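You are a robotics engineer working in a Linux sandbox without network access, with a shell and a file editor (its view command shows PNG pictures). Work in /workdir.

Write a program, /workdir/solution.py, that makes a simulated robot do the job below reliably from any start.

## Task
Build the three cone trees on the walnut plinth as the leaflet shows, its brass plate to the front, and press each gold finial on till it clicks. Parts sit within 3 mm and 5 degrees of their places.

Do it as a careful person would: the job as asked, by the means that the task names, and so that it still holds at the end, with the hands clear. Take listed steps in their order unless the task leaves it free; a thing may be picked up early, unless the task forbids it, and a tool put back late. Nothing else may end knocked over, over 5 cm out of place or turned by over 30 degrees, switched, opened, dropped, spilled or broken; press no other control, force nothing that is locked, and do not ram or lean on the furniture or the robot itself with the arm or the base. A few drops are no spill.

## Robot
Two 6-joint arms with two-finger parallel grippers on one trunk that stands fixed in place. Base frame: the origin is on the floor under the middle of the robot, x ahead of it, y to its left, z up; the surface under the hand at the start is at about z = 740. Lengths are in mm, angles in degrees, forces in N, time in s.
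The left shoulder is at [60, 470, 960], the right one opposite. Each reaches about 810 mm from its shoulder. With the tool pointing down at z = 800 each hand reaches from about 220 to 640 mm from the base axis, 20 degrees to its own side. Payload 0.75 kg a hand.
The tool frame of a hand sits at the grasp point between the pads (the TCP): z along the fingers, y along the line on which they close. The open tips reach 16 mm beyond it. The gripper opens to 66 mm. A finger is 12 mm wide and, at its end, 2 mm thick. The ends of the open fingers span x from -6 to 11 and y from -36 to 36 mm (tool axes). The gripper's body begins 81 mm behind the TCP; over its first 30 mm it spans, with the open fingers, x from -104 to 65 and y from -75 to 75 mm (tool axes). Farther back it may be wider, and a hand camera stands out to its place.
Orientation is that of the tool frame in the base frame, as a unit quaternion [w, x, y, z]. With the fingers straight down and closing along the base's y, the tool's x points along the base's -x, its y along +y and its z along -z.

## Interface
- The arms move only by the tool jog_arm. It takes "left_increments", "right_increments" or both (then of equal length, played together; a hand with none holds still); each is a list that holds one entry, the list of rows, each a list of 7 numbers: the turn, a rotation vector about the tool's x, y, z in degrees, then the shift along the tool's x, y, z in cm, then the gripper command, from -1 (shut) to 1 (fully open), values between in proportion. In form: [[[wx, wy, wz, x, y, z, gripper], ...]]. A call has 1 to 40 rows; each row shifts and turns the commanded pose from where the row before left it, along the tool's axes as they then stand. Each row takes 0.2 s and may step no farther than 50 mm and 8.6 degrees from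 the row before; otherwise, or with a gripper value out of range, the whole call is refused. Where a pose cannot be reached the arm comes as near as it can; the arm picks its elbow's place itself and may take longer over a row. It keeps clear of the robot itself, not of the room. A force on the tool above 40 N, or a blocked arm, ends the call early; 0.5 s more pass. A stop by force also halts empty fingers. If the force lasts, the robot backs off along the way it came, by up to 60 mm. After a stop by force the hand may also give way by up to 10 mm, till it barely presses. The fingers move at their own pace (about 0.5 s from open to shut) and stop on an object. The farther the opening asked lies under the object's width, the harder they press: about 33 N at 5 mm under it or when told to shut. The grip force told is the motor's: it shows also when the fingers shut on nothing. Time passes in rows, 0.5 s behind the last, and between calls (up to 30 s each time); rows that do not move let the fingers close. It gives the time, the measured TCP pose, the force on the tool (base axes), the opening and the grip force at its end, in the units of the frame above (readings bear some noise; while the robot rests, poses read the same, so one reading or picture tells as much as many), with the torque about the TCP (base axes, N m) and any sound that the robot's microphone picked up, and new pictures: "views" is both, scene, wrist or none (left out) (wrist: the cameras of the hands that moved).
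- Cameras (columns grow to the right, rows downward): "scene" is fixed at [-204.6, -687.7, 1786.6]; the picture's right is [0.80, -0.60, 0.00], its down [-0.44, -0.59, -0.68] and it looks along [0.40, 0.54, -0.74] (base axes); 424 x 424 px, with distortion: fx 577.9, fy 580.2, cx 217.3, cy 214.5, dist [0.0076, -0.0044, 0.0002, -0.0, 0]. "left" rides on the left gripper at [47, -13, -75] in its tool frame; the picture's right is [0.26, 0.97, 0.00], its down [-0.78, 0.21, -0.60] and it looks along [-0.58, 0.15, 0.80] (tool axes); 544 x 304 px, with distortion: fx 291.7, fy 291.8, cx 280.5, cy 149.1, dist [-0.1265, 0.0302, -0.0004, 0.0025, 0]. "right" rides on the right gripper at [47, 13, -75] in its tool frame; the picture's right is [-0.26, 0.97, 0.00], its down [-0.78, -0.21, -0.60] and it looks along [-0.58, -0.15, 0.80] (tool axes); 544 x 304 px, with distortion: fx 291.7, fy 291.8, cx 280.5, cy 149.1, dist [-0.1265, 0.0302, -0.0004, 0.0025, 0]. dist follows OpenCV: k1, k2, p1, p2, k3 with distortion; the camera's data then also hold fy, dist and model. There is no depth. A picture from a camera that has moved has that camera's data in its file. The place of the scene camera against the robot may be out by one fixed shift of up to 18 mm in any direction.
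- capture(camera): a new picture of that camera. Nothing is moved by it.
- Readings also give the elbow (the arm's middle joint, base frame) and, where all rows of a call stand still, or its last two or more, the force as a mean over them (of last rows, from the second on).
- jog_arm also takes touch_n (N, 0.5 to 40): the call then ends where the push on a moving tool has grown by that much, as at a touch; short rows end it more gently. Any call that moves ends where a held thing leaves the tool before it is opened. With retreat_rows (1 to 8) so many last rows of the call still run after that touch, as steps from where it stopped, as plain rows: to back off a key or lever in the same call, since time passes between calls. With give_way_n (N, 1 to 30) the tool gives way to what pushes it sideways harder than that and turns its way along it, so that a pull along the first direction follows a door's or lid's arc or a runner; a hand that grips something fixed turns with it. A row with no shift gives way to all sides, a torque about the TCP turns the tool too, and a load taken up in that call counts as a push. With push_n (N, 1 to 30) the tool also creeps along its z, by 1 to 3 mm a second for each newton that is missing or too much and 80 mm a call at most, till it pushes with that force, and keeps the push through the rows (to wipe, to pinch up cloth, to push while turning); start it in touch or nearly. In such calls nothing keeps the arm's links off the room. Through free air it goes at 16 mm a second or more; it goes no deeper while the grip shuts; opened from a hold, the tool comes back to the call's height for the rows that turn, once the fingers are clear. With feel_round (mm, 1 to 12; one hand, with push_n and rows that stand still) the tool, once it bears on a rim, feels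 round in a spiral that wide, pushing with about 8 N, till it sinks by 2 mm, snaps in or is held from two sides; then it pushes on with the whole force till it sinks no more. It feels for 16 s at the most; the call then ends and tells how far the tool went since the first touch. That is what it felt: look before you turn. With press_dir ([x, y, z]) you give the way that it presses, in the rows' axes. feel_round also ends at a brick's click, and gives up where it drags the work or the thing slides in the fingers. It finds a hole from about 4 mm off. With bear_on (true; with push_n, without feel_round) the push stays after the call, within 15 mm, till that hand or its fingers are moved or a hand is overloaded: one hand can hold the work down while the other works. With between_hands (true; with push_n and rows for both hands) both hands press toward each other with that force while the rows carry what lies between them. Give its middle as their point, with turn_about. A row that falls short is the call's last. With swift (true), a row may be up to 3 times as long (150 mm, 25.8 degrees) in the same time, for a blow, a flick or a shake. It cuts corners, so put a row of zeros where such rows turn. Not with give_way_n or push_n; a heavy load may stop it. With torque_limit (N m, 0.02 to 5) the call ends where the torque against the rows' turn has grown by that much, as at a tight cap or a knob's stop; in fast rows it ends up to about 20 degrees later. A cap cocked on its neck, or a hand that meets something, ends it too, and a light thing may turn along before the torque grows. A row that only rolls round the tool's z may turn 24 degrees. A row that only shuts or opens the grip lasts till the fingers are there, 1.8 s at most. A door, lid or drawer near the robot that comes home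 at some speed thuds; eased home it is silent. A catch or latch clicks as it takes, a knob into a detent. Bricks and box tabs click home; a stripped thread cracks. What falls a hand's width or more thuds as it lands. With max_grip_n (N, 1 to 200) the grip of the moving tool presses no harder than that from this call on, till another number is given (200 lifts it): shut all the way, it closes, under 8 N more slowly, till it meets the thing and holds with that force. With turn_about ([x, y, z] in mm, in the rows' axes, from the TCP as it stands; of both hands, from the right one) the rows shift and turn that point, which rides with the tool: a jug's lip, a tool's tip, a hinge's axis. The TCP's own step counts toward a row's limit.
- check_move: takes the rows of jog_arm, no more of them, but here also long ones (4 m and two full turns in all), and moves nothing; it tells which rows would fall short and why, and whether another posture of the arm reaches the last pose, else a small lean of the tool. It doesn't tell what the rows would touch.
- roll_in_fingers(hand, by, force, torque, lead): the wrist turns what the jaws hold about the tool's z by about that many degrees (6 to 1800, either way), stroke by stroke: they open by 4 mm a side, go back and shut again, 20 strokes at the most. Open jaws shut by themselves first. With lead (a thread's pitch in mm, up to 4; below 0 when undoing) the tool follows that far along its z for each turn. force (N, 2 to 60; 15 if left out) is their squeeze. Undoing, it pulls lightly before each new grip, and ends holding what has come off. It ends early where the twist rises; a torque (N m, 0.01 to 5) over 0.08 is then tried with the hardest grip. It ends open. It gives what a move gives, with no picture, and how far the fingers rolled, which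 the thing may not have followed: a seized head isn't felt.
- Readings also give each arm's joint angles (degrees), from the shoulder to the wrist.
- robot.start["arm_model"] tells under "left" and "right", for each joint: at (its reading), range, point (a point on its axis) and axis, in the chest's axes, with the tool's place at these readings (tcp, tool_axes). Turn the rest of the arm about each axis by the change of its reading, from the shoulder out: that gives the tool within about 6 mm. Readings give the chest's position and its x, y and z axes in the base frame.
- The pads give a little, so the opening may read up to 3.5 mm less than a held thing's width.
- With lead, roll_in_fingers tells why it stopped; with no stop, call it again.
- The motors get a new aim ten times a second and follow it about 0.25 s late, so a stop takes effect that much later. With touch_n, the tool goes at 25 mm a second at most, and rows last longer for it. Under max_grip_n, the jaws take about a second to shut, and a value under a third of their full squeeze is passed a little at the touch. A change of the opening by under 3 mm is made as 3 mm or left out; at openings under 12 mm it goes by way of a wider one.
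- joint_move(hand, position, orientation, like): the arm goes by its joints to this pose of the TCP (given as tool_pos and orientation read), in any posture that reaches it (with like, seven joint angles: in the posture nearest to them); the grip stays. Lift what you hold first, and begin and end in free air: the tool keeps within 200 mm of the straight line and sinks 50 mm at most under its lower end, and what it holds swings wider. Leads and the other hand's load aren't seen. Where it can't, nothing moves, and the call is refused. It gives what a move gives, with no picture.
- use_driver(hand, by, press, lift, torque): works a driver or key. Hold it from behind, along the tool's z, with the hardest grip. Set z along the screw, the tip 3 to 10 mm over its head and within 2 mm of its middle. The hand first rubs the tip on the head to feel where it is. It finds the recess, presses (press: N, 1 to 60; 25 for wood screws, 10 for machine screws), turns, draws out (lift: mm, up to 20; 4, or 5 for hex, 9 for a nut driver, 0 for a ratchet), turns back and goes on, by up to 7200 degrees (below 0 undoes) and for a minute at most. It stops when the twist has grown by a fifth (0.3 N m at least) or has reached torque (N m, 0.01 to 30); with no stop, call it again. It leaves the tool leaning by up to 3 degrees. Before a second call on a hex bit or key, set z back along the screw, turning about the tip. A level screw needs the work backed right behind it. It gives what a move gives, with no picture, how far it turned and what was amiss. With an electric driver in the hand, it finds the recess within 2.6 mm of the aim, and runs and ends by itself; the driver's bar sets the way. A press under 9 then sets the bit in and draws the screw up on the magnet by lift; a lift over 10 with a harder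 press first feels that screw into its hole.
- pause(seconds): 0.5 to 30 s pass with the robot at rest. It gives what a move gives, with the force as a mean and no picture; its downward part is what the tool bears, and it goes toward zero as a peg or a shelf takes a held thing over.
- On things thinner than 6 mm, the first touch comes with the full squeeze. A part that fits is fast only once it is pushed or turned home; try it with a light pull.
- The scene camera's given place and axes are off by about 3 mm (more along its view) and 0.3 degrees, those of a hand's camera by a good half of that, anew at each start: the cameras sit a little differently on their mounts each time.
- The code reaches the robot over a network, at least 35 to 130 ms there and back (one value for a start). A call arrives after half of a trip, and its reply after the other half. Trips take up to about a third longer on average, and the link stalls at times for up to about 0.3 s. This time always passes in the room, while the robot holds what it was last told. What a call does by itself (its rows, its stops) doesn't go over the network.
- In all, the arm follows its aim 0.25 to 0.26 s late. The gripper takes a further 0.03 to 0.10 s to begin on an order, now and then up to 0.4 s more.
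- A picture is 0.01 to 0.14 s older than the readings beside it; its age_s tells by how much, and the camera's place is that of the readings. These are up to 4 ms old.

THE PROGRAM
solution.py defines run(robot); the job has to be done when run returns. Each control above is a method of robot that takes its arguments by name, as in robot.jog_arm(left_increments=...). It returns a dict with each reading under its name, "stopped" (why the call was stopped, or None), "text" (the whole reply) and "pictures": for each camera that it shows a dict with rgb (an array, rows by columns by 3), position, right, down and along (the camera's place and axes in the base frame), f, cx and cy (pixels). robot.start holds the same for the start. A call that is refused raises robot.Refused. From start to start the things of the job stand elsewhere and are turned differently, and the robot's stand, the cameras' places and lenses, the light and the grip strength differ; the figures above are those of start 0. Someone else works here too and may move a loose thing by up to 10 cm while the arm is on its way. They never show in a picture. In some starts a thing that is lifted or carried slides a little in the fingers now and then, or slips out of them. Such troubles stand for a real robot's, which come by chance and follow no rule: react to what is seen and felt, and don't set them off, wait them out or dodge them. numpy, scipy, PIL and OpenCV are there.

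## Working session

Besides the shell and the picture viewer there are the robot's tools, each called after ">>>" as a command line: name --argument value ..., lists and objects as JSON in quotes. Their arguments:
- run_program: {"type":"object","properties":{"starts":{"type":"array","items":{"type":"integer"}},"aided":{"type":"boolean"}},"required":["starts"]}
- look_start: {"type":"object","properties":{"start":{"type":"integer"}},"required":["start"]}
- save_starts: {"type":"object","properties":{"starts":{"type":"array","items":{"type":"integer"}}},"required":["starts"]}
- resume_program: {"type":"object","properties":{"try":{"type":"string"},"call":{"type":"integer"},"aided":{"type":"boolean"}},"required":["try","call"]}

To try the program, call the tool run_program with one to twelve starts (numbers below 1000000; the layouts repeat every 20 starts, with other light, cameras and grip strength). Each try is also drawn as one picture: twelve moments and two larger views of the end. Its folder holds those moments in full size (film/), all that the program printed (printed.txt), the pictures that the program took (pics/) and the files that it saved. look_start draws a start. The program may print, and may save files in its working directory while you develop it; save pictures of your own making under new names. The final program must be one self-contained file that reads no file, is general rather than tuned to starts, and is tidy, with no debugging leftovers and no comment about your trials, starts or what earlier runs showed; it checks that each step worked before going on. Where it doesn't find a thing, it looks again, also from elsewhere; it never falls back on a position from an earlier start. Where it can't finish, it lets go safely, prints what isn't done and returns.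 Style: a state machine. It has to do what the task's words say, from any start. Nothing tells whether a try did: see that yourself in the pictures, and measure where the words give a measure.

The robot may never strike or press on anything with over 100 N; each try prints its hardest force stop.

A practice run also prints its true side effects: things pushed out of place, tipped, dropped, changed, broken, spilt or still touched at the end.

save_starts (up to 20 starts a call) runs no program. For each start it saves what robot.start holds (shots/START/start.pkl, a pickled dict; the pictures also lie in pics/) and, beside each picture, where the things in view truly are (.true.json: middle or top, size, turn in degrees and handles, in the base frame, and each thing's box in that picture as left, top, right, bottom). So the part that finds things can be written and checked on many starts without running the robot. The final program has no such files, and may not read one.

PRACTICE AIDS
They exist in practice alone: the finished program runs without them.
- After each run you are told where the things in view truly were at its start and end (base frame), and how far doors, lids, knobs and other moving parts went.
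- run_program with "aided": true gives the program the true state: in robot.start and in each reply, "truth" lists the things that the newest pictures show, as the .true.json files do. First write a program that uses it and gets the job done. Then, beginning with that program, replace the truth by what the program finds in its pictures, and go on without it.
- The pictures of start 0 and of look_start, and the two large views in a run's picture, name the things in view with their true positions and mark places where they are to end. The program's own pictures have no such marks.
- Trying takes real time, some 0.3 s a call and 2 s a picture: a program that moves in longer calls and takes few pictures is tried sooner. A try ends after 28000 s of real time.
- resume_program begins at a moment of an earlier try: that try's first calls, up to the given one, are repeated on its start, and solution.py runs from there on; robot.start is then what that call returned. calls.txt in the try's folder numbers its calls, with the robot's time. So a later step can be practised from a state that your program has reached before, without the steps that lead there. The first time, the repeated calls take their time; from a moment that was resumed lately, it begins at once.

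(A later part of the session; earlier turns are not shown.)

View /workdir/runs/040_start212/film.png

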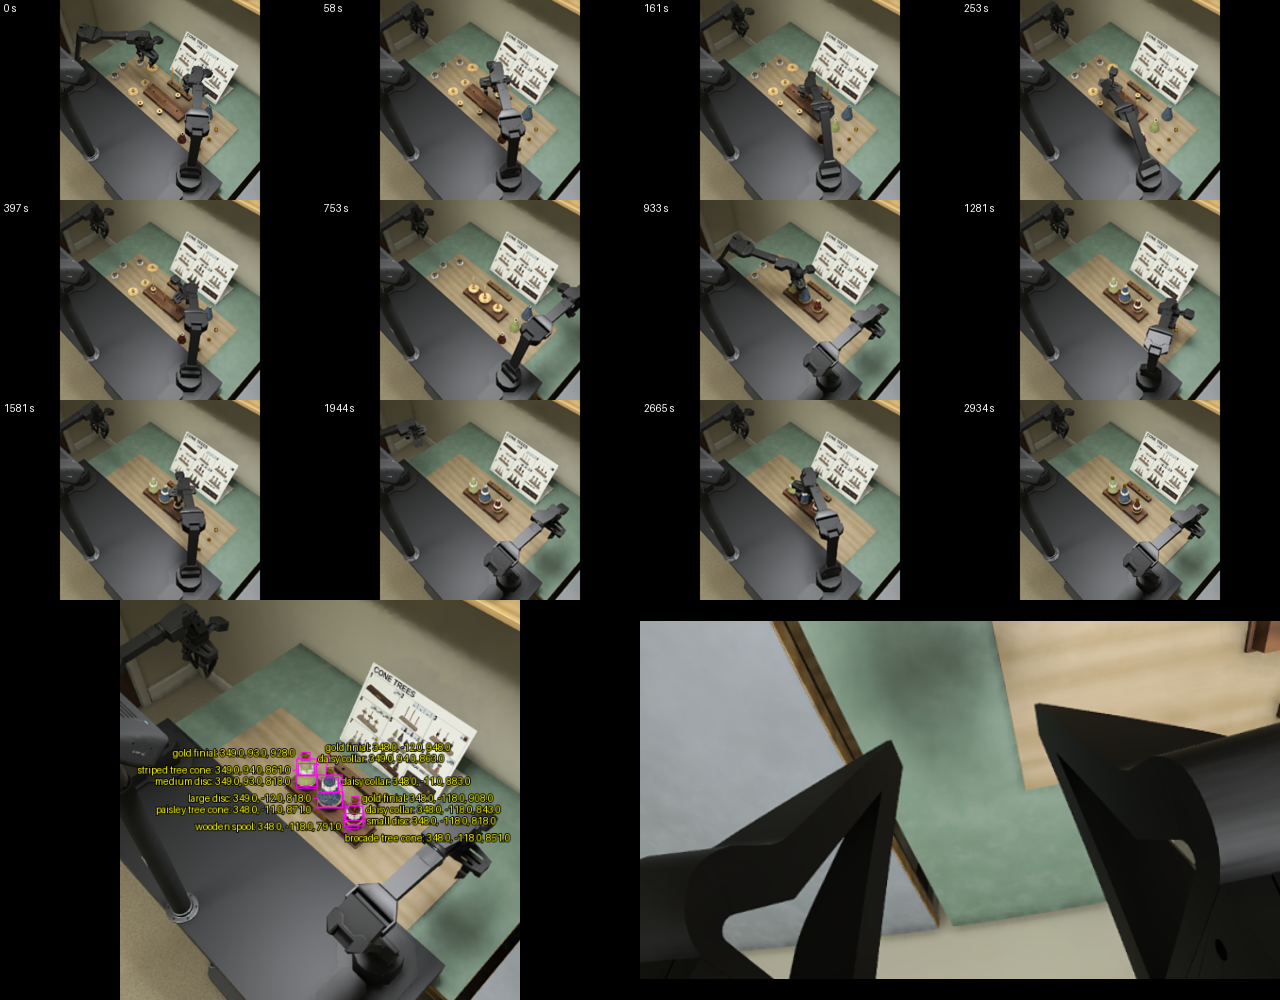

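```bash
cd /workdir && wc -l src/*.py && cat src/70_job.py
```

```text
    96 src/10_geometry.py
    93 src/20_arm.py
    32 src/25_gripper.py
    92 src/30_view.py
    97 src/35_shape.py
   134 src/37_parts.py
   114 src/40_fit.py
    44 src/42_holes.py
   126 src/44_calibrate.py
   244 src/46_find.py
   172 src/50_hand.py
   270 src/55_scene.py
   119 src/60_plan.py
   108 src/65_hold.py
   526 src/70_job.py
  2267 total


# ----------------------------------------------------------------------------- the job

# Poses of the right hand (azimuth, lean, x, y, z); the left hand's are their mirror images.
PARK = (0, 0, 280, -480, 1070)
SURVEY = [(10, -10, 240, -470, 1040), (0, -20, 330, -310, 1070), (-70, -10, 480, -160, 1020),
          (20, -10, 220, -130, 1040), (60, 0, 280, -140, 1070), (60, -10, 310, -210, 1070),
          (90, -10, 300, -160, 1040), (120, -40, 350, -140, 1040), (120, 0, 460, -160, 1040),
          (90, 0, 470, -500, 1070), (110, -20, 300, -500, 1020)]
SHOW, WATCH = (45, 35, 345, -20, 1020), (45, 35, 255, -70, 1095)
SURVEY_PLAY = np.array([25, 8, 45, 45, 20])
# Parts with much play are centred while they still hang free, and slide the last bit by themselves.
LET_GO_OVER_SEAT = {"cone": 1.5, "collar": 5.0}
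RELAY_COST = 7.0
MOST_TROUBLES = 16
MOST_PRESSES = 3
MOST_TOURS = 3
MOST_NUDGES = 14
NUDGE_FROM = 2.0
TOLERANCE = 3.0
SIDES = ("right", "middle", "left")


def posture(kin, azimuth, lean, x, y, z):
    return kin.joints(attitude(kin.side * azimuth, lean), np.array([x, kin.side * y, z], float))


@dataclasses.dataclass
class Move:
    """A part's way: which hand takes it and how, and to which tree or resting pose it goes."""

    hand: Hand
    part: Part
    rot: np.ndarray
    opening: float
    tree: int = None
    rest: Pose = None
    near: np.ndarray = None
    views: list = None
    failures: int = 0
    at_tree: bool = False


class Job:
    """The state machine: each state is a method that returns the next."""

    def __init__(self, robot):
        self.hands = [Hand(robot, "left"), Hand(robot, "right")]
        self.scene = self.move = self.hold = None
        self.troubles = self.nudges = 0
        self.relays = self.tours = 0  # Both count from the last change to a tree.
        self.askew = []
        self.presses = [0, 0, 0]
        self.rng = np.random.default_rng(0)

    def run(self):
        state = self.calibrate
        while state is not None:
            try:
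                state = state()
            except Trouble as trouble:
                print("trouble:", trouble)
                self.troubles += 1
                state = self.recover if self.troubles <= MOST_TROUBLES + 4 else self.abandon if self.hold else None
        self.report()

    def report(self):
        """Prints what is not done."""
        trees = self.scene.trees if self.scene else [[], [], []]
        for tree, (side, parts) in enumerate(zip(SIDES, trees)):
            if len(parts) < len(LEAFLET):
                print(f"not done: the {side} tree lacks", ", ".join(step[tree].name for step in LEAFLET[len(parts):]))
            elif tree not in self.scene.clicked:
                print(f"not done: the {side} tree's finial has not clicked")
        for tree, part in self.scene.askew(TOLERANCE) if self.scene else []:
            print(f"not done: the {SIDES[tree]} tree's {part.kind.name} stands off its place")

    # ------------------------------------------------------------------------- getting about

    def other(self, hand):
        return self.hands[hand is self.hands[0]]

    def obstacles(self, hand, parked=True):
        other = self.other(hand)
        q = posture(other.kin, *PARK) if parked else other.q
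        return (self.scene.things() if self.scene else []) + ROBOT_BODY + arm_blocks(other.kin, q)

    def load_of(self, hand):
        return self.hold.load if self.hold and self.hold.hand is hand else None

    def space(self, hand):
        return Space(hand.kin, self.obstacles(hand, parked=False), hand.opening, self.load_of(hand))

    def look(self, hand):
        return self.hold.look() if self.load_of(hand) else hand.look()

    def go(self, hand, q):
        if np.abs(q - hand.q).max() < 2:
            return
        for margin in (20, 10, 4):
            corners = self.space(hand).route(hand.q, q, margin)
            if corners is not None:
                return hand.travel(corners)
        raise Trouble(f"no free way for the {hand.name} hand")

    def park(self, hand):
        self.go(hand, posture(hand.kin, *PARK))

    def tour(self, look):
        """What look gives at each hand's survey poses, which shift after a tour in vain."""
        sights = []
        for hand in self.hands:
            self.park(hand)
        for hand in self.hands:
            for pose in SURVEY:
                shifts = self.rng.uniform(-1, 1, (8, 5)) * SURVEY_PLAY * min(self.tours, 1)
                options = [q for q in (posture(hand.kin, *(pose + shift)) for shift in shifts) if not np.isnan(q).any()]
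                options = [q for q in options if self.space(hand).room(q[None])[0] > 24]
                if options:
                    self.go(hand, options[0])
                    sights.append((hand, look(hand)))
            self.park(hand)
        self.tours += 1
        return sights

    def look_round(self, hand, marks, near, ignoring):
        """Views of some marks from two sides, taken close to a posture."""
        views = []
        self.park(self.other(hand))
        for q in vantages(self.space(hand), hand.view.from_tool(), marks, near, ignoring + [self.scene.plinth], self.rng):
            self.go(hand, q)
            views.append(self.look(hand))
        return views

    def gauge(self, hold):
        """Has the other hand see from the side how a rod sits in the fingers: its foot may be out of its own hand's sight."""
        hand, other = hold.hand, self.other(hold.hand)
        self.go(hand, posture(hand.kin, *SHOW))
        self.go(other, posture(other.kin, *WATCH))
        other.set_opening(FULL_OPENING)
        own, side = hand.look(), other.look()
        side.screens += own.screens
        pose, support = fit_pose(hold.kind.shape, hold.pose(), [own, side], (3, 3, 3, 4, 4, 0), hold.kind.grip)
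        if support > LEAST_SUPPORT["rod"]:
            hold.gripped = pose.within(*own.tool)
        self.park(other)
        hold.look()

    def come_before(self, move):
        self.park(self.other(move.hand))
        place = grip_pose(self.scene, move.part, move.rot)[0]
        self.go(move.hand, move.hand.joints(move.rot, place - STAND_OFF * move.rot[:, 2]))
        move.hand.set_opening(move.opening)

    def close_on(self, move):
        """Comes down on a part and closes the fingers."""
        hand, part, rot = move.hand, move.part, move.rot
        place = grip_pose(self.scene, part, rot)[0]
        for up, back in ((0.7, 18), (1, 0), (0.4, 0), (0, 0)):
            hand.slide(rot, place + up * DESCENT * UP - back * rot[:, 2])
        hand.settle(rot, place, 2.0, 2)
        hand.set_opening(0, rest=5, max_grip_n=part.kind.force)
        hold = Hold(hand, part)
        if not hold.firm():
            raise Trouble(f"the fingers missed the {part.kind.name}")
        return hold

    def let_go(self, move):
        """Opens the fingers and draws back."""
        move.hand.relax()
        move.hand.set_opening(move.part.kind.opening, rest=3)
        self.hold = None
        rot, pos = move.hand.pose()
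        move.hand.slide(rot, pos - STAND_OFF * rot[:, 2], rest=1)

    # ------------------------------------------------------------------------- planning

    def hover(self, hand, load, seat, entry):
        """The tool's rotation for bringing a load into a pose, and the posture in which it hangs over the entry."""
        cost, rot = best_seating(hand.kin, self.obstacles(hand), load, seat, entry, least=0.5)
        if cost == np.inf:
            raise Trouble(f"no room to put the {load.kind.name} in its place")
        return rot, hand.joints(rot, entry + HOVER * UP - rot @ load.pose.foot)

    def resting_place(self, hand, load, lying, onward=lambda part: 0.0):
        """The best free pose on the board to leave a load in; onward gives the cost of going on from there."""
        board, kind, things = self.scene.board, load.kind, self.obstacles(hand)
        least, best = np.inf, None
        for x, y, azimuth, drop in self.rng.uniform((-150, -330, 0, -20), (150, 330, 360, 9), (400 if lying else 150, 4)):
            drop = max(drop, 0)
            spot = board.middle + board.rot @ [x, y, 4 + drop]
            left = Part(kind, kind.lying(spot, azimuth) if lying else Pose(spot))
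            if gaps(left.surface(), things).min() > 22:
                cost = best_seating(hand.kin, things, load, left.pose, left.pose.foot)[0] + 3 * drop
                cost += onward(left) if cost < least else 0
                if cost < least:
                    least, best = cost, left.pose
        if best is None:
            raise Trouble(f"no spot to put the {kind.name} down")
        return best

    def plan_move(self, parts, kinds):
        """The easiest of the moves that take loose parts to the trees, directly or by way of the board."""
        scene, ways = self.scene, list(itertools.product(self.hands, LEANS))

        def picks_of(part, numbers):
            return [best_pick(hand.kin, self.obstacles(hand), scene, part, lean) for hand, lean in (ways[i] for i in numbers)]

        def seat_cost(tree, hand, lean):
            things = [thing for thing in self.obstacles(hand) if thing not in parts]
            cost = best_seating(hand.kin, things, planned_load(kinds[tree], lean), *scene.way_onto(tree))[0]
            return cost + abs(lean - LEANS[0]) / 12

        picks = {part: picks_of(part, range(len(ways))) for part in parts}
        pick_costs = {part: np.array([pick[0] for pick in picks[part]]) for part in parts}
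        seat_costs = {tree: np.array([seat_cost(tree, *way) for way in ways]) for tree in kinds}
        pairs = [(part, tree) for part in parts for tree, kind in kinds.items()
                 if part.kind.name == kind.name and scene.threaded_on(part) in (None, tree)]
        direct = {(part, tree): (pick_costs[part] + seat_costs[tree]).min() for part, tree in pairs}
        relayed = {(part, tree): pick_costs[part].min() + seat_costs[tree].min() + RELAY_COST * 3 ** self.relays
                   + 50 * (part.kind.role == "rod" and part.stands()) for part, tree in pairs}
        costs = {pair: min(direct[pair], relayed[pair], 200) for pair in pairs}
        orders = itertools.permutations(parts + [None] * (len(kinds) - len(parts)))
        order = min(orders, key=lambda order: sum(costs.get(pair, 1000) for pair in zip(order, kinds)))
        part, tree = min(zip(order, kinds), key=lambda pair: costs.get(pair, 1000) - 100 * (
            pair in costs and scene.threaded_on(pair[0]) is not None))
        if costs.get((part, tree), 200) == 200:
            raise Trouble(f"no {kinds[tree].role} can be reached")
        part.kind = kinds[tree]
        if direct[part, tree] <= relayed[part, tree]:
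            way = (pick_costs[part] + seat_costs[tree]).argmin()
            return Move(ways[way][0], part, *picks[part][way][1:], tree=tree)
        lying = not part.stands() or part.kind.role == "rod"
        way, takers = pick_costs[part].argmin(), np.argsort(seat_costs[tree])[:8 if lying else 2]
        move = Move(ways[way][0], part, *picks[part][way][1:])
        move.rest = self.resting_place(move.hand, self.coming_load(move), lying, lambda left: min(
            pick[0] + seat_costs[tree][i] for i, pick in zip(takers, picks_of(left, takers))))
        self.relays += 1
        return move

    def coming_load(self, move):
        return Part(move.part.kind, move.part.pose.within(move.rot, grip_pose(self.scene, move.part, move.rot)[0]))

    def plan_press(self, tree):
        finial = self.scene.trees[tree][-1]
        ways = [best_press(hand.kin, self.obstacles(hand), finial) for hand in self.hands]
        way = np.argmin([cost for cost, _ in ways])
        if ways[way][0] == np.inf:
            raise Trouble("a finial cannot be reached")
        return Move(self.hands[way], finial, ways[way][1], FULL_OPENING, tree=tree)

    def plan_nudge(self, tree, part):
        ways = list(itertools.product(self.hands, LEANS))
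        picks = [best_pick(hand.kin, self.obstacles(hand), self.scene, part, lean) for hand, lean in ways]
        way = np.argmin([pick[0] + lean / 30 for pick, (_, lean) in zip(picks, ways)])
        if picks[way][0] == np.inf:
            raise Trouble(f"a {part.kind.name} cannot be reached")
        return Move(ways[way][0], part, *picks[way][1:], tree=tree)

    # ------------------------------------------------------------------------- states

    def calibrate(self):
        """Looks the table over, finds the arms' errors from those pictures, and then the parts."""
        pictures = self.tour(Hand.picture)
        for hand in self.hands:
            hand.fix_mount()
        for hand in self.hands:
            hand.kin.cal = CAL_START.copy()
        views = [HandView(picture, hand.kin, hand.opening) for hand, picture in pictures]
        holes = Calibration(views).solve()
        for (hand, _), view in zip(pictures, views):
            hand.view = view
        self.scene = Scene(holes, Plan(views, *TABLE_AREA))
        return self.choose

    def survey(self):
        """Looks the table over again."""
        scene, move, held = self.scene, self.move, self.hold and self.hold.load
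        plan = Plan([view for _, view in self.tour(self.look)], *TABLE_AREA)
        scene.see_trees(plan)
        scene.take_stock(plan, held)
        if held:
            return self.carry
        lost = move and move.at_tree and scene.missing(move.part.kind.role)
        return self.inspect if lost and self.tours < MOST_TOURS else self.choose

    def choose(self):
        """Picks the next move of the leaflet's present step."""
        scene, kinds = self.scene, self.scene.wanted()
        self.move = None
        for tree, parts in enumerate(scene.trees):
            if len(parts) == len(LEAFLET) and tree not in scene.clicked and self.presses[tree] < MOST_PRESSES:
                self.presses[tree] += 1
                self.move = self.plan_press(tree)
                return self.press
        if not kinds:
            return self.review
        role = next(iter(kinds.values())).role
        if role == "cone" and len(kinds) == 3 and not self.tours:
            return self.survey  # The close fits may have shifted the plinth.
        parts = [part for part in scene.loose if part.kind.role == role]
        if len(parts) < len(kinds) and self.tours < (2 if parts else MOST_TOURS):
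            raise Trouble(f"a {role} was not found")
        if not parts:
            return self.finish
        self.move = self.plan_move(parts, kinds)
        in_the_way = scene.threaded_on(self.move.part) is not None
        return self.approach if self.move.tree is None or in_the_way else self.sight

    def sight(self):
        """Measures the top of the tree from two sides, with the hand that is going to work there."""
        scene, move, hand, tree = self.scene, self.move, self.move.hand, self.move.tree
        seat, top = scene.way_onto(tree)
        move.near = self.hover(hand, self.load_of(hand) or self.coming_load(move), seat, top)[1]
        marks = top + np.vstack([[0, 0, 0], 11 * RING[::8]] + [[0, 0, 7], [0, 0, -12], [0, 0, -22]] * bool(scene.trees[tree]))
        move.views = self.look_round(hand, marks, move.near, scene.trees[tree])
        scene.see_top(tree, move.views)
        return self.mate if self.hold else self.approach

    def approach(self):
        """Brings the hand before the part and measures it from there."""
        hand, part = self.move.hand, self.move.part
        self.come_before(self.move)
        spread = (2, 2, 0.5, 0.5, 0.5, 0) if part.stands() else (2, 2, 0.5, 1, 1, 4)
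        pose, support = fit_pose(part.kind.shape, part.pose, [hand.look()], spread, part.kind.grip)
        if support < LEAST_SUPPORT[part.kind.role]:
            raise Trouble(f"the {part.kind.name} is no longer where it was")
        part.pose = pose
        return self.grasp

    def grasp(self):
        """Takes the part and lifts it."""
        scene, part, hold = self.scene, self.move.part, self.close_on(self.move)
        scene.loose.remove(part)
        self.hold, foot, tree = hold, hold.pose().foot, scene.threaded_on(part)
        if tree is not None:
            hold.rise(max(scene.way_onto(tree)[1][2] + HOVER, foot[2] + 10))
        elif part.kind.role == "rod" and part.stands():
            hold.rise(foot[2] + LIFT)
        else:
            hold.move(foot + LIFT * UP, step=8.0)
        return self.carry

    def carry(self):
        """Sees how the part sits in the fingers."""
        move, hold, before = self.move, self.hold, self.hold.gripped
        hold.look()
        if not hold.firm():
            raise Trouble(f"the {hold.kind.name} has slipped")
        if hold.kind.role == "rod" and (move.failures or hold.gripped is not before):
            self.gauge(hold)
        return self.leave if move.tree is None else self.mate if move.views else self.sight

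    def mate(self):
        """Threads the part onto its tree and lowers it."""
        scene, hold, hand, tree = self.scene, self.hold, self.hold.hand, self.move.tree
        role = hold.kind.role
        hold.rot, q = self.hover(hand, hold.load, *scene.way_onto(tree))
        self.go(hand, q)
        self.move.at_tree, hand.clicked = True, False
        view = hold.check()
        if role == "finial":
            scene.see_top(tree, self.move.views + [view])
        seat, entry = scene.way_onto(tree)
        end = seat.foot + LET_GO_OVER_SEAT.get(role, 0) * UP
        if role in LET_GO_OVER_SEAT:
            start = entry + 5 * UP
            hold.move(start)
        else:
            start = hold.enter(entry)
        if role in ("spool", "disc"):
            start = hold.enter(entry - TENON_LENGTH * UP)
        if role == "finial":
            hold.sink(start, start - 3 * UP, 2.5, 2)
        elif hold.set_down(start, end) > (12 if role == "rod" else 5):
            raise Trouble(f"the {hold.kind.name} did not go all the way down")
        if role in LET_GO_OVER_SEAT:
            hold.centre(end)
        return self.release

    def leave(self):
        """Puts the part down on the board, or a rod back into the rack."""
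        hold, rest = self.hold, self.move.rest
        slot = hold.kind.role == "rod" and rest.axis[2] > 0.7
        entry = rest.foot + 25 * slot * UP
        hold.rot, q = self.hover(hold.hand, hold.load, rest, entry)
        self.go(hold.hand, q)
        hold.check(rest.axis)
        hold.set_down(hold.enter(entry) if slot else entry + HOVER * UP, rest.foot)
        return self.release

    def release(self):
        """Lets the part go."""
        move = self.move
        self.let_go(move)
        if move.tree is not None:
            return self.inspect
        self.scene.loose.append(Part(move.part.kind, move.rest))
        return self.choose

    def inspect(self):
        """Looks whether the part sits on its tree as it should; in doubt also from other sides."""
        scene, move, hand, tree, kind = self.scene, self.move, self.move.hand, self.move.tree, self.move.part.kind
        loose = [part for part in scene.loose if part is not move.part]
        supposed = [Part(kind, pose) for pose in scene.places_on(tree, kind)]
        scene.loose, views = loose + supposed, [hand.look()]
        part = scene.see_placed(tree, kind, views)
        if not (part and scene.sits(tree, part, views)):
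            middle = (part or supposed[0]).pose.at(kind.grip)
            marks = middle + np.vstack([[0, 0, 0], kind.width / 2 * RING[::8], 35 * UP * (kind.role == "cone")])
            views += self.look_round(hand, marks, move.near, scene.trees[tree] + supposed)
            part = scene.see_placed(tree, kind, views)
        scene.loose = loose
        if part is None:
            raise Trouble(f"the {kind.name} is not on its tree")
        if not scene.sits(tree, part, views):
            scene.loose.append(part)
            self.troubles += 1
            return self.choose if self.troubles <= MOST_TROUBLES else self.finish
        scene.trees[tree].append(part)
        if kind.role == "finial" and hand.clicked:
            scene.clicked.add(tree)
        self.relays = self.tours = 0
        return self.choose

    def press(self):
        """Presses a finial home with the palm."""
        scene, move, hand, finial, rot = self.scene, self.move, self.move.hand, self.move.part, self.move.rot
        self.park(self.other(hand))
        move.near = hand.joints(rot, press_pose(finial, rot) - PRESS_STAND_OFF * rot[:, 2])
        self.go(hand, move.near)
        hand.set_opening(move.opening)
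        scene.loose.append(scene.trees[move.tree].pop())
        move.at_tree, hand.clicked = True, False
        finial.pose, support = fit_pose(FINIAL, finial.pose, [hand.look()], (2.5, 2.5, 1, 1, 1, 0), BALL)
        if support > LEAST_SUPPORT["finial"]:
            place = press_pose(finial, rot)
            upright = place + (scene.holes[move.tree] - finial.middle()) * [1, 1, 0]
            for above in (18, 13, 8):
                hand.slide(rot, place + above * UP)
            hand.slide(rot, (place + upright) / 2 + 3 * UP)
            hand.bear_down(rot, upright, PALM)
            hand.slide(rot, upright + 14 * UP, step=4.0)
            hand.slide(rot, place - PRESS_STAND_OFF * rot[:, 2], rest=1)
        return self.inspect

    def review(self):
        """Has the finished trees surveyed, and what stands off its hole straightened, till nothing does."""
        if not self.tours:
            return self.survey
        self.askew = self.scene.askew(NUDGE_FROM)
        return self.straighten if self.askew and self.nudges < MOST_NUDGES else self.finish

    def straighten(self):
        """Takes hold of a cone or finial on its tree and brings it right over the hole."""
        tree, part = self.askew.pop(0)
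        self.nudges, self.tours = self.nudges + 1, 0
        self.move = self.plan_nudge(tree, part)
        self.come_before(self.move)
        hold = self.close_on(self.move)
        hold.centre(self.scene.holes[tree] * [1, 1, 0] + (hold.pose().foot[2] + 1) * UP)
        self.let_go(self.move)
        return self.straighten if self.askew else self.review

    def back_off(self, hand):
        """Takes a hand straight out of where it works: up if it holds a part, else open and backward."""
        hand.send([], rest=3)
        if self.hold and not self.hold.firm():
            self.hold = None
        if self.hold is None:
            hand.set_opening(self.move.opening, rest=3)
        rot, pos = hand.pose()
        close = self.space(hand).room(hand.q[None])[0] < 12
        if close and self.hold:
            self.hold.rot, foot = rot, self.hold.pose().foot
            tree = self.scene.threaded_on(Part(self.hold.kind, self.hold.pose()))
            clear = BOARD_TOP + LIFT if tree is None else self.scene.way_onto(tree)[1][2] + HOVER
            self.hold.rise(max(clear, foot[2] + 5))
        elif close:
            hand.slide(rot, pos - STAND_OFF * rot[:, 2])
        rot, pos = hand.pose()
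        shifts = np.array([up * UP - back * rot[:, 2] for up in (110, 70) for back in (0, 40, 80)])
        _, gap = self.space(hand).along(rot, pos + np.linspace(0.25, 1, 4)[:, None] * shifts[:, None])
        if pos[2] < 900 and gap.max() > 8 and self.hold is None:
            hand.slide(rot, pos + shifts[np.argmax(gap > 8)], step=20.0)

    def recover(self):
        """Gets clear after a trouble, and then tries again, puts the part down or looks about."""
        move, last = self.move, self.troubles > MOST_TROUBLES
        if self.hold and move.at_tree and move.hand.clicked:
            return self.release
        if move:
            self.back_off(move.hand)
            move.failures, move.views = move.failures + 1, None
        if self.hold and (last or move.failures > 2):
            part, rod = move.part, self.hold.kind.role == "rod"
            if rod and part.stands() and self.scene.threaded_on(part) is None:
                move.rest = part.pose
            else:
                move.rest = self.resting_place(move.hand, self.hold.load, rod or not part.stands())
            move.tree, move.at_tree = None, False
            return self.carry
        if last:
            return self.finish
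        if self.hold and move.failures == 1:
            return self.carry
        return self.survey if self.scene else self.calibrate

    def abandon(self):
        """Lowers a part that could not be put anywhere till it bears on something, and lets it go there."""
        hold, hand = self.hold, self.hold.hand
        height = self.space(hand).measure(hand.q[None])[1][0] - TABLE_TOP
        self.hold, hold.rot, foot = None, hand.pose()[0], hold.pose().foot
        with contextlib.suppress(Trouble):
            hold.sink(foot, foot - height * UP, 8, 2)
        self.let_go(self.move)
        return self.finish

    def finish(self):
        for hand in self.hands:
            self.park(hand)


def run(robot):
    Job(robot).run()
```

```bash
cd /workdir && cat src/55_scene.py src/50_hand.py
```

```text
# ----------------------------------------------------------------------------- the work place

ROBOT_BODY = [Block((0, 0, 810), (352, 1400, 50)), Block((60, 470, 900), (130, 130, 220)),
              Block((60, -470, 900), (130, 130, 220))]


# How far the rod's tip stands out of a cone that is right down, and how high other parts may sit.
PROTRUSION = 12.5
MOST_HEIGHT = {"rod": 4.0, "spool": 4.0, "disc": 4.0, "cone": 1.6, "collar": 6.0, "finial": 8.0}


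def measured(shape, guess, views, spread):
    """The pose of a shape that has to be there, pivoted at its top."""
    pose, support = fit_pose(shape, guess, views, spread, shape.height)
    if support < 0.3:
        raise Trouble("the tree was not seen")
    return pose


def tenon_in(cone, views):
    """The pose of the rod's tip that stands out of a cone, and how well the pictures bear it out."""
    guess = Pose(cone.top() + (PROTRUSION - TENON_LENGTH) * UP)
    return fit_pose(TENON, guess, views, (0.9, 0.9, 1.5, 0.5, 0.5, 0), TENON_LENGTH)


def collar_on(cone, views):
    """The pose of a collar on a cone, by the step in whiteness at its upper rim; None if there is none."""
    heights = np.arange(-54.0, -8)
    points = cone.top() + (10.5 - cone.kind.taper * heights)[:, None, None] * RING + heights[:, None, None] * UP
    whites, counts = np.zeros(len(heights)), np.zeros(len(heights))
    for view in views:
        seen = view.sees(points) & (RING @ unit((view.eye - cone.top()) * [1, 1, 0]) > 0.5)
        whites += (sample(view.light, view.project(points)).min(-1) * seen).sum(1)
        counts += seen.sum(1)
    whites, counts = (np.convolve(sums, np.ones(10), "valid") for sums in (whites, counts))
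    bands, enough = whites / np.maximum(counts, 1), counts > 30
    steps = (bands[:-10] - bands[10:]) * enough[:-10] * enough[10:]
    rim = steps.argmax()
    return Pose(cone.top() + (heights[rim + 10] - COLLAR.height) * UP) if steps[rim] > 0.6 * (bands[rim] + 0.01) else None


class Scene:
    """What is known of the table: the plinth with its trees, the loose parts and what else stands there."""

    def __init__(self, holes, plan):
        self.trees = [[], [], []]
        self.clicked = set()
        self.place_plinth(np.array(holes[:3]) * [1, 1, 0] + PLINTH_TOP * UP)
        self.take_stock(plan)

    def place_plinth(self, holes):
        self.holes, across = holes, unit(holes[2] - holes[0])
        self.plinth = Block(holes[1] - 14 * UP, (98, 328, 28), np.column_stack([np.cross(across, UP), across, UP]))
        for hole, parts in zip(holes, self.trees):
            for part in parts:
                part.pose = Pose(hole + part.kind.seat * UP)

    def see_trees(self, plan):
        """Measures the plinth afresh and, on finished trees, the parts that have play."""
        self.place_plinth(find_plinth(plan, self.plinth))
        for parts in [] if self.wanted() else self.trees:
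            for part in parts[3], parts[5]:
                views = nearest_views(plan.views, part.pose.at(part.kind.grip), 8)
                part.pose = measured(part.kind.shape, part.pose, views, (2.2, 2.2, 0.5, 0.2, 0.2, 0))

    def askew(self, limit):
        """The parts, with their trees, that stand farther than that off their holes."""
        return [(tree, part) for tree, parts in enumerate(self.trees) for part in parts
                if np.linalg.norm((part.middle() - self.holes[tree])[:2]) > limit]

    def things(self):
        return [self.plinth, self.rack, self.leaflet] + self.loose + [part for tree in self.trees for part in tree]

    def floor_at(self, points):
        """The height of the table, board or plinth under some points."""
        over_board, over_plinth = (block.beyond(points)[..., :2].max(-1) < 0 for block in (self.board, self.plinth))
        return np.where(over_plinth, PLINTH_TOP, np.where(over_board, BOARD_TOP, TABLE_TOP))

    def step(self):
        """The leaflet's step that is under way."""
        return min(len(parts) for parts in self.trees)

    def wanted(self):
        """The kinds that this step still calls for, by their trees."""
        step = self.step()
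        return {tree: LEAFLET[step][tree] for tree, parts in enumerate(self.trees) if len(parts) == step < len(LEAFLET)}

    def missing(self, role, held=None):
        """The kinds of that role whose parts are not held, built in or known to lie somewhere."""
        kinds = [kind for step in LEAFLET for kind in step if kind.role == role]
        for part in self.things() + [held]:
            same = [kind for kind in kinds if isinstance(part, Part) and kind.name == part.kind.name]
            if same:
                kinds.remove(same[0])
        return kinds

    def take_stock(self, plan, held=None):
        """Finds the loose parts afresh."""
        self.board = find_board(plan)
        self.rack = find_rack(plan, self.plinth)
        self.leaflet = find_leaflet(plan, self.rack)
        self.loose = []
        self.loose += find_rods(plan, self.rack, self.missing("rod", held))
        for role in ("cone", "spool", "disc", "collar", "finial"):
            kinds = self.missing(role, held)
            for name in dict.fromkeys(kind.name for kind in kinds):
                same = [kind for kind in kinds if kind.name == name]
                self.loose += find_upright(plan, same[0], self.board, self.things(), len(same))
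        for role in ("cone", "rod", "spool", "disc", "collar", "finial"):
            for kind in self.missing(role, held):
                self.loose += find_fallen(plan, kind, self.things())

    def way_onto(self, tree):
        """The pose in which a tree's next part belongs, and where its foot meets the tree on the way down."""
        hole, parts = self.holes[tree], self.trees[tree]
        return Pose(hole + LEAFLET[len(parts)][tree].seat * UP), parts[0].top() if parts else hole

    def threaded_on(self, part):
        """The tree that a loose part hangs or stands on, or None."""
        offsets = part.pose.foot - self.holes
        trees = np.flatnonzero(np.hypot(offsets[:, 0], offsets[:, 1]) < 12)
        return int(trees[0]) if len(trees) and part.stands() else None

    def see_top(self, tree, views):
        """Measures, in close views, where the next part meets a tree: its hole, or its rod's tip."""
        parts, spread = self.trees[tree], (2.5, 2.5, 0.8, 0.8, 0.8, 0)
        if not parts:
            self.holes[tree] = measured(HOLE, Pose(self.holes[tree]), views, spread[:3] + (0, 0, 0)).foot
            return
        rod = parts[0]
        if len(parts) > 3:
            cone = parts[3]
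            cone.pose = measured(cone.kind.shape, cone.pose, views, spread)
            tenon, support = tenon_in(cone, views)
            top = tenon.at(TENON_LENGTH) if support > 0.3 else cone.top() + PROTRUSION * UP
        else:
            guess = Pose(rod.top() - ROD_TOP.height * rod.pose.axis, rod.pose.axis)
            top = measured(ROD_TOP, guess, views, spread).at(ROD_TOP.height)
        aside = (top - self.holes[tree]) * [1, 1, 0]
        self.holes[tree] += unit(aside) * max(np.linalg.norm(aside) - 4.5, 0)
        axis = unit(top - self.holes[tree] + 11 * UP)
        rod.pose = Pose(top - rod.kind.shape.height * axis, axis)

    def places_on(self, tree, kind):
        """The poses in which a part may have come to rest on a tree: in its place, or caught on the rod's shoulder."""
        seat, entry = self.way_onto(tree)
        return [seat] + [Pose(entry - TENON_LENGTH * UP)] * (kind.role in ("spool", "disc"))

    def see_placed(self, tree, kind, views):
        """The part of that kind, if close views show it on a tree."""
        if kind.role == "collar":
            pose = collar_on(self.trees[tree][3], views)
            return pose and Part(kind, pose)
        spread, pivot = ((1, 1, 1, 1, 1, 0), 11) if kind.role == "rod" else ((2, 2, 2.5, 2, 2, 0), kind.grip)
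        for guess in self.places_on(tree, kind):
            pose, support = fit_pose(kind.shape, guess, views, spread, pivot)
            if support > 0.33:
                return Part(kind, pose)
        return None

    def sits(self, tree, part, views):
        """Whether a part that was seen on a tree is right down and upright."""
        role = part.kind.role
        height = part.pose.foot[2] - self.way_onto(tree)[0].foot[2]
        if role == "cone":
            tenon, support = tenon_in(part, views)
            height = part.top()[2] + PROTRUSION - tenon.at(TENON_LENGTH)[2] if support > 0.35 else height - 2
        return height < MOST_HEIGHT[role] and angle_between(part.pose.axis, UP) < (12 if role == "finial" else 6)


def gaps(points, things):
    """The distance of points from the nearest of some things, up to FAR."""
    flat = points.reshape(-1, 3)
    x, y, z = np.ascontiguousarray(flat.T)
    gap = np.full(len(flat), FAR)
    for thing in things:
        low, high = thing.bounds()
        near = np.flatnonzero((z < high[2] + FAR) & (y > low[1] - FAR) & (y < high[1] + FAR))
        near = near[(x[near] > low[0] - FAR) & (x[near] < high[0] + FAR)]
        if len(near):
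            gap[near] = np.minimum(gap[near], thing.distance(flat[near]))
    return gap.reshape(points.shape[:-1])


def arm_blocks(kin, q):
    """Boxes round an arm's hand and forearm."""
    elbow, wrist, fore, _ = kin.chain(q)
    rot, pos = kin.pose(q)
    return [Block(pos + rot @ [-22, 0, -115], (180, 150, 264), rot), Block((elbow + wrist) / 2, (100, 100, 400), fore)]


class Space:
    """How much room one hand has among the things, at a given opening and with its load."""

    def __init__(self, kin, things, opening, load=None):
        self.kin, self.things = kin, things
        self.fingers, self.body = gripper_points(round(opening), kin.side)
        if load is not None:
            self.fingers = np.vstack([self.fingers, load.surface()])

    def measure(self, q):
        """For each posture the least gap to any thing, and the lowest point of fingers and load."""
        rot, pos = self.kin.pose(q)
        elbow, wrist, _, _ = self.kin.chain(q)
        fingers, body = (points @ np.swapaxes(rot, 1, 2) + pos[:, None] for points in (self.fingers, self.body))
        forearm = wrist[:, None] + np.linspace(0, 0.8, 7)[:, None] * (elbow - wrist)[:, None]
        forearm = (forearm[:, :, None] + 45 * np.vstack([np.eye(3), -np.eye(3)])).reshape(len(q), -1, 3)
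        gap = gaps(np.concatenate([fingers, body, forearm], 1), self.things).min(1)
        return np.minimum(gap, body[..., 2].min(1) - BOARD_TOP), fingers[..., 2].min(1)

    def room(self, q):
        gap, lowest = self.measure(q)
        return np.minimum(gap, lowest - BOARD_TOP)

    def along(self, rots, places, floor=BOARD_TOP + 1):
        """For ways of tool poses (way, pose), the joint angles and each way's least gap; -1 if barred."""
        q = self.kin.joints(rots, places)
        fine = ((q > JOINT_LOW + 3) & (q < JOINT_HIGH - 3)).all((1, 2))
        least = np.full(len(q), -1.0)
        if fine.any():
            gap, lowest = (v.reshape(-1, q.shape[1]).min(1) for v in self.measure(q[fine].reshape(-1, 6)))
            least[fine] = np.where(lowest > floor, gap, -1)
        return q, least

    def route(self, start, goal, margin):
        """Corners of a free way in joint space, or None."""
        ends = np.array([start, goal])
        rots, places = self.kin.pose(ends)
        slack = np.minimum(self.room(ends), margin) - 1.5
        nodes = [ends, self.high_postures()]
        for rot, pos in zip(rots, places):
            inward = unit((self.kin.shoulder - pos) * [1, 1, 0])
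            shifts = [up * UP + back * way for up in (0, 50, 110, 190, 270) for way in (-rot[:, 2], inward)
                      for back in (0, 60, 140)]
            nodes.append(self.kin.joints(rot, pos + np.unique(shifts, axis=0)))
        nodes = np.vstack(nodes)
        nodes = np.vstack([ends, nodes[2:][~np.isnan(nodes[2:]).any(1)]])

        def free(q):
            reach = np.linalg.norm(self.kin.pose(q)[1][:, None] - places, axis=-1)
            return self.room(q) >= np.minimum((slack + 0.1 * reach).min(1), margin)

        nodes = nodes[free(nodes) | (np.arange(len(nodes)) < 2)]
        cost = np.linalg.norm((nodes[:, None] - nodes) * JOINT_LEVERS, axis=-1) + 25
        checked = set()
        for _ in range(250):
            before = dijkstra(cost, indices=1, return_predecessors=True)[1]
            if before[0] < 0:
                return None
            path = [0]
            while path[-1] != 1:
                path.append(before[path[-1]])
            for a, b in zip(path, path[1:]):
                if (a, b) not in checked:
                    t = np.linspace(0, 1, int(cost[a, b] / 12) + 2)[1:-1, None]
                    if not free(nodes[a] + t * (nodes[b] - nodes[a])).all():
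                        cost[a, b] = cost[b, a] = 0
                        break
                    checked.add((a, b))
            else:
                return nodes[path[1:]]
        return None

    def high_postures(self):
        azimuth, lean, x, y, z = np.random.default_rng(0).uniform(
            (-30, -10, 230, -480, 1000), (100, 50, 500, 60, 1150), (90, 5)).T
        side = self.kin.side
        return self.kin.joints(attitude(side * azimuth, lean), np.column_stack([x, side * y, z]))


# ----------------------------------------------------------------------------- moving a hand

FRICTION = np.array([0.17, 0.37, 0.42, 0.16, 0.25, 0.18])
STIFFNESS = np.radians([43.0, 265.0, 227.0, 10.0, 37.0, 10.4])
# How far the joints give under the arm's weight when the upper arm, and when the forearm, is level.
DROOP = np.array([[0, 1.08, 0, 0, 0, 0], [0, 0.80, 0.37, 0, 0, 0]])
FULL_OPENING = 66.0
SLIDE = 3.0
PUSHES = (11, 17, 22, 26, 29)


class Hand:
    """Moves one arm. Each command leads the joints by the angles that weight and friction take up."""

    def __init__(self, robot, name):
        self.robot, self.name = robot, name
        self.kin = Kinematics(1 if name == "right" else -1)
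        self.grip = 1.0
        self.lead = self.sense = self.sliding = np.zeros(6)
        self.clicked = False
        self.mounts = []
        self.view = None
        self.read(robot.start)

    def read(self, reply):
        self.reply = reply
        w, x, y, z = reply[self.name + "_orientation"]
        self.told = Rotation.from_quat([x, y, z, w]).as_matrix(), np.array(reply[self.name + "_tool_pos"], float)
        self.q = self.kin.read_joints(*self.told)
        if np.isnan(self.q).any():
            self.q = np.delete(np.array(reply[self.name + "_joint angles"], float), 2)
        self.opening = float(reply[self.name + "_opening"])
        self.heard = "".join(line for line in reply["text"].splitlines() if line.startswith("heard"))
        self.clicked |= "snap" in self.heard or "click" in self.heard

    def pose(self):
        return self.kin.pose(self.q)

    def picture(self):
        """A new picture; each also tells once more how the camera is given to sit on the tool."""
        picture = self.robot.capture(camera=self.name)["pictures"][self.name]
        view, (rot, pos) = View(picture), self.told
        self.mounts.append((rot.T @ view.rot, (view.eye - pos) @ rot))
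        return picture

    def fix_mount(self):
        rots, places = zip(*self.mounts)
        self.kin.mount = Rotation.from_matrix(rots).mean().as_matrix(), np.mean(places, 0)

    def look(self):
        self.view = HandView(self.picture(), self.kin, self.opening)
        self.q = self.view.q
        return self.view

    def friction(self, q):
        """The shoulder's friction grows with the arm's reach."""
        reach = np.linalg.norm((self.kin.chain(q)[1] - self.kin.shoulder)[:2])
        return FRICTION + np.array([0, 0.00163 * reach, 0, 0, 0, 0])

    def rows_to(self, aims):
        """The rows that lead from the last command through some sets of joint angles."""
        track = [self.q + self.lead]
        for aim in aims:
            rot, pos = self.kin.read_pose(np.array([track[-1], aim]))
            size = max(np.linalg.norm(pos[1] - pos[0]) / 42, np.linalg.norm(turn_of(rot[0].T @ rot[1])) / 7.5)
            track += list(np.linspace(track[-1], aim, int(size) + 2)[1:])
        track = np.array(track)
        slopes = np.column_stack([track[:, 1] + UPPER_BEND, track[:, 1] + track[:, 2]])
        rot, pos = self.kin.read_pose(track - np.sin(np.radians(slopes)) @ DROOP)
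        return [[*turn_of(rot[i].T @ rot[i + 1]), *((pos[i + 1] - pos[i]) @ rot[i] / 10), self.grip]
                for i in range(len(track) - 1)]

    def send(self, aims, rest=0, **options):
        """Commands the joint angles in turn, and then so many rows of rest."""
        rows = np.array(self.rows_to(aims) + [[0, 0, 0, 0, 0, 0, self.grip]] * rest, float).tolist()
        before, command = self.q, aims[-1] if len(aims) else self.q + self.lead
        for i in range(0, len(rows), 40):
            try:
                self.read(self.robot.jog_arm(**{self.name + "_increments": [rows[i:i + 40]]}, views="none", **options))
            except self.robot.Refused as refusal:
                raise Trouble(f"a move was refused: {refusal}") from refusal
            stop = self.reply["stopped"] or "out of reach" * ("out of reach" in self.reply["text"])
            if stop:
                self.lead = self.sliding = np.zeros(6)
                raise Trouble(f"the {self.name} arm stopped early: {stop}")
        self.lead = command - self.q
        self.sliding = self.sense * (self.sense * (self.q - before) * JOINT_LEVERS > SLIDE)

    def make_up(self, share, expected=0.0):
        """Has the next commands make up for a share of the joints' lag that friction doesn't explain."""
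        lag, friction = self.lead - expected, self.friction(self.q)
        explained = np.where(self.sliding != 0, self.sliding * friction, np.clip(lag, -friction, friction))
        self.lead = self.lead - share * (lag - explained)
        return share * (lag - explained)

    def aims_for(self, track):
        """The commands under which the joints follow a track of joint angles."""
        ways = np.diff(np.vstack([self.q, track]), axis=0) * JOINT_LEVERS
        senses = np.clip(ways * len(track) / 0.3, -1, 1)
        self.sense = np.trunc(senses[-1])
        return [q + sense * self.friction(q) for q, sense in zip(track, senses)]

    def joints(self, rot, pos):
        q = self.kin.joints(rot, pos)
        if np.isnan(q).any():
            raise Trouble(f"a place is out of the {self.name} arm's reach")
        return q

    def slide(self, rot, pos, step=12.0, free=True, **options):
        """Moves the tool along the straight way to a true pose; free tells that it meets nothing."""
        rot0, pos0 = self.pose()
        swing, length = turn_of(rot @ rot0.T), np.linalg.norm(pos - pos0)
        count = int(max(length / step, np.linalg.norm(swing) / 4)) + 1
        t = np.arange(1, count + 1)[:, None] / count
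        self.send(self.aims_for(self.joints(turn(t * swing) @ rot0, pos0 + t * (pos - pos0))), **options)
        if free:
            self.make_up(0.45 if length < 30 else 0.8)

    def settle(self, rot, pos, within, tries):
        """Corrects till the tool is at the pose."""
        for _ in range(tries):
            if np.linalg.norm(self.pose()[1] - pos) < within:
                break
            self.slide(rot, pos)

    def pushing(self, rot, pos, contact, force):
        """The command under which a point of the tool pushes down with that force, in that pose."""
        q = self.joints(rot, pos)
        rots, places = self.kin.pose(q + 0.01 * np.vstack([np.zeros(6), np.eye(6)]))
        heights = (places + rots @ contact)[:, 2] / 1000
        torques = force * (heights[0] - heights[1:]) / np.radians(0.01)
        return q + np.sign(self.joints(rot, pos - UP) - q) * self.friction(q) + torques / STIFFNESS

    def push(self, rot, pos, contact, forces):
        """Goes through some forces, a row for each, at the height at which the tool is."""
        self.send([self.pushing(rot, pos * [1, 1, 0] + self.pose()[1] * UP, contact, force) for force in forces])

    def bear_down(self, rot, pos, contact):
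        """Gives short pushes at a place, each harder than the last, till something is heard or the tool slides off."""
        self.push(rot, pos, contact, [1, 2])
        for force in PUSHES:
            now, place = self.pose()
            stray = place + now @ contact - pos - rot @ contact
            if self.clicked or self.heard or stray[2] < -10 or np.linalg.norm(stray[:2]) > 8:
                break
            self.push(rot, pos, contact, force * np.array([0.35, 0.7, 1, 1, 0.4, 0]))
        self.relax()

    def relax(self):
        """Stops pushing on whatever the tool touches."""
        count = int(np.linalg.norm(self.lead * JOINT_LEVERS) / 8) + 1
        self.send(np.linspace(self.q + self.lead, self.q, count + 1)[1:])

    def travel(self, corners):
        """Runs along straight lines in joint space, slowly at both ends."""
        corners = np.vstack([self.q, corners])
        fine = np.vstack([np.linspace(a, b, 60, endpoint=False) for a, b in zip(corners, corners[1:])] + [corners[-1]])
        rot, pos = self.kin.read_pose(fine)
        swing = np.linalg.norm(turn_of(np.swapaxes(rot[:-1], 1, 2) @ rot[1:]), axis=1)
        steps = np.maximum(np.linalg.norm(np.diff(pos, axis=0), axis=1), 5 * swing) + 1e-6
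        done = np.cumsum(steps) - steps / 2
        speed = np.minimum(32, 10 + 0.4 * np.minimum(done, steps.sum() - done))
        clock = np.concatenate([[0], np.cumsum(steps / speed)])
        ticks = np.linspace(0, clock[-1], int(clock[-1]) + 2)[1:]
        self.send(self.aims_for(np.column_stack([np.interp(ticks, clock, angles) for angles in fine.T])), rest=1)
        self.make_up(1.0)

    def set_opening(self, width, rest=2, **options):
        self.grip = float(np.clip(2 * width / FULL_OPENING - 1, -1, 1))
        self.send([], rest, **options)
```

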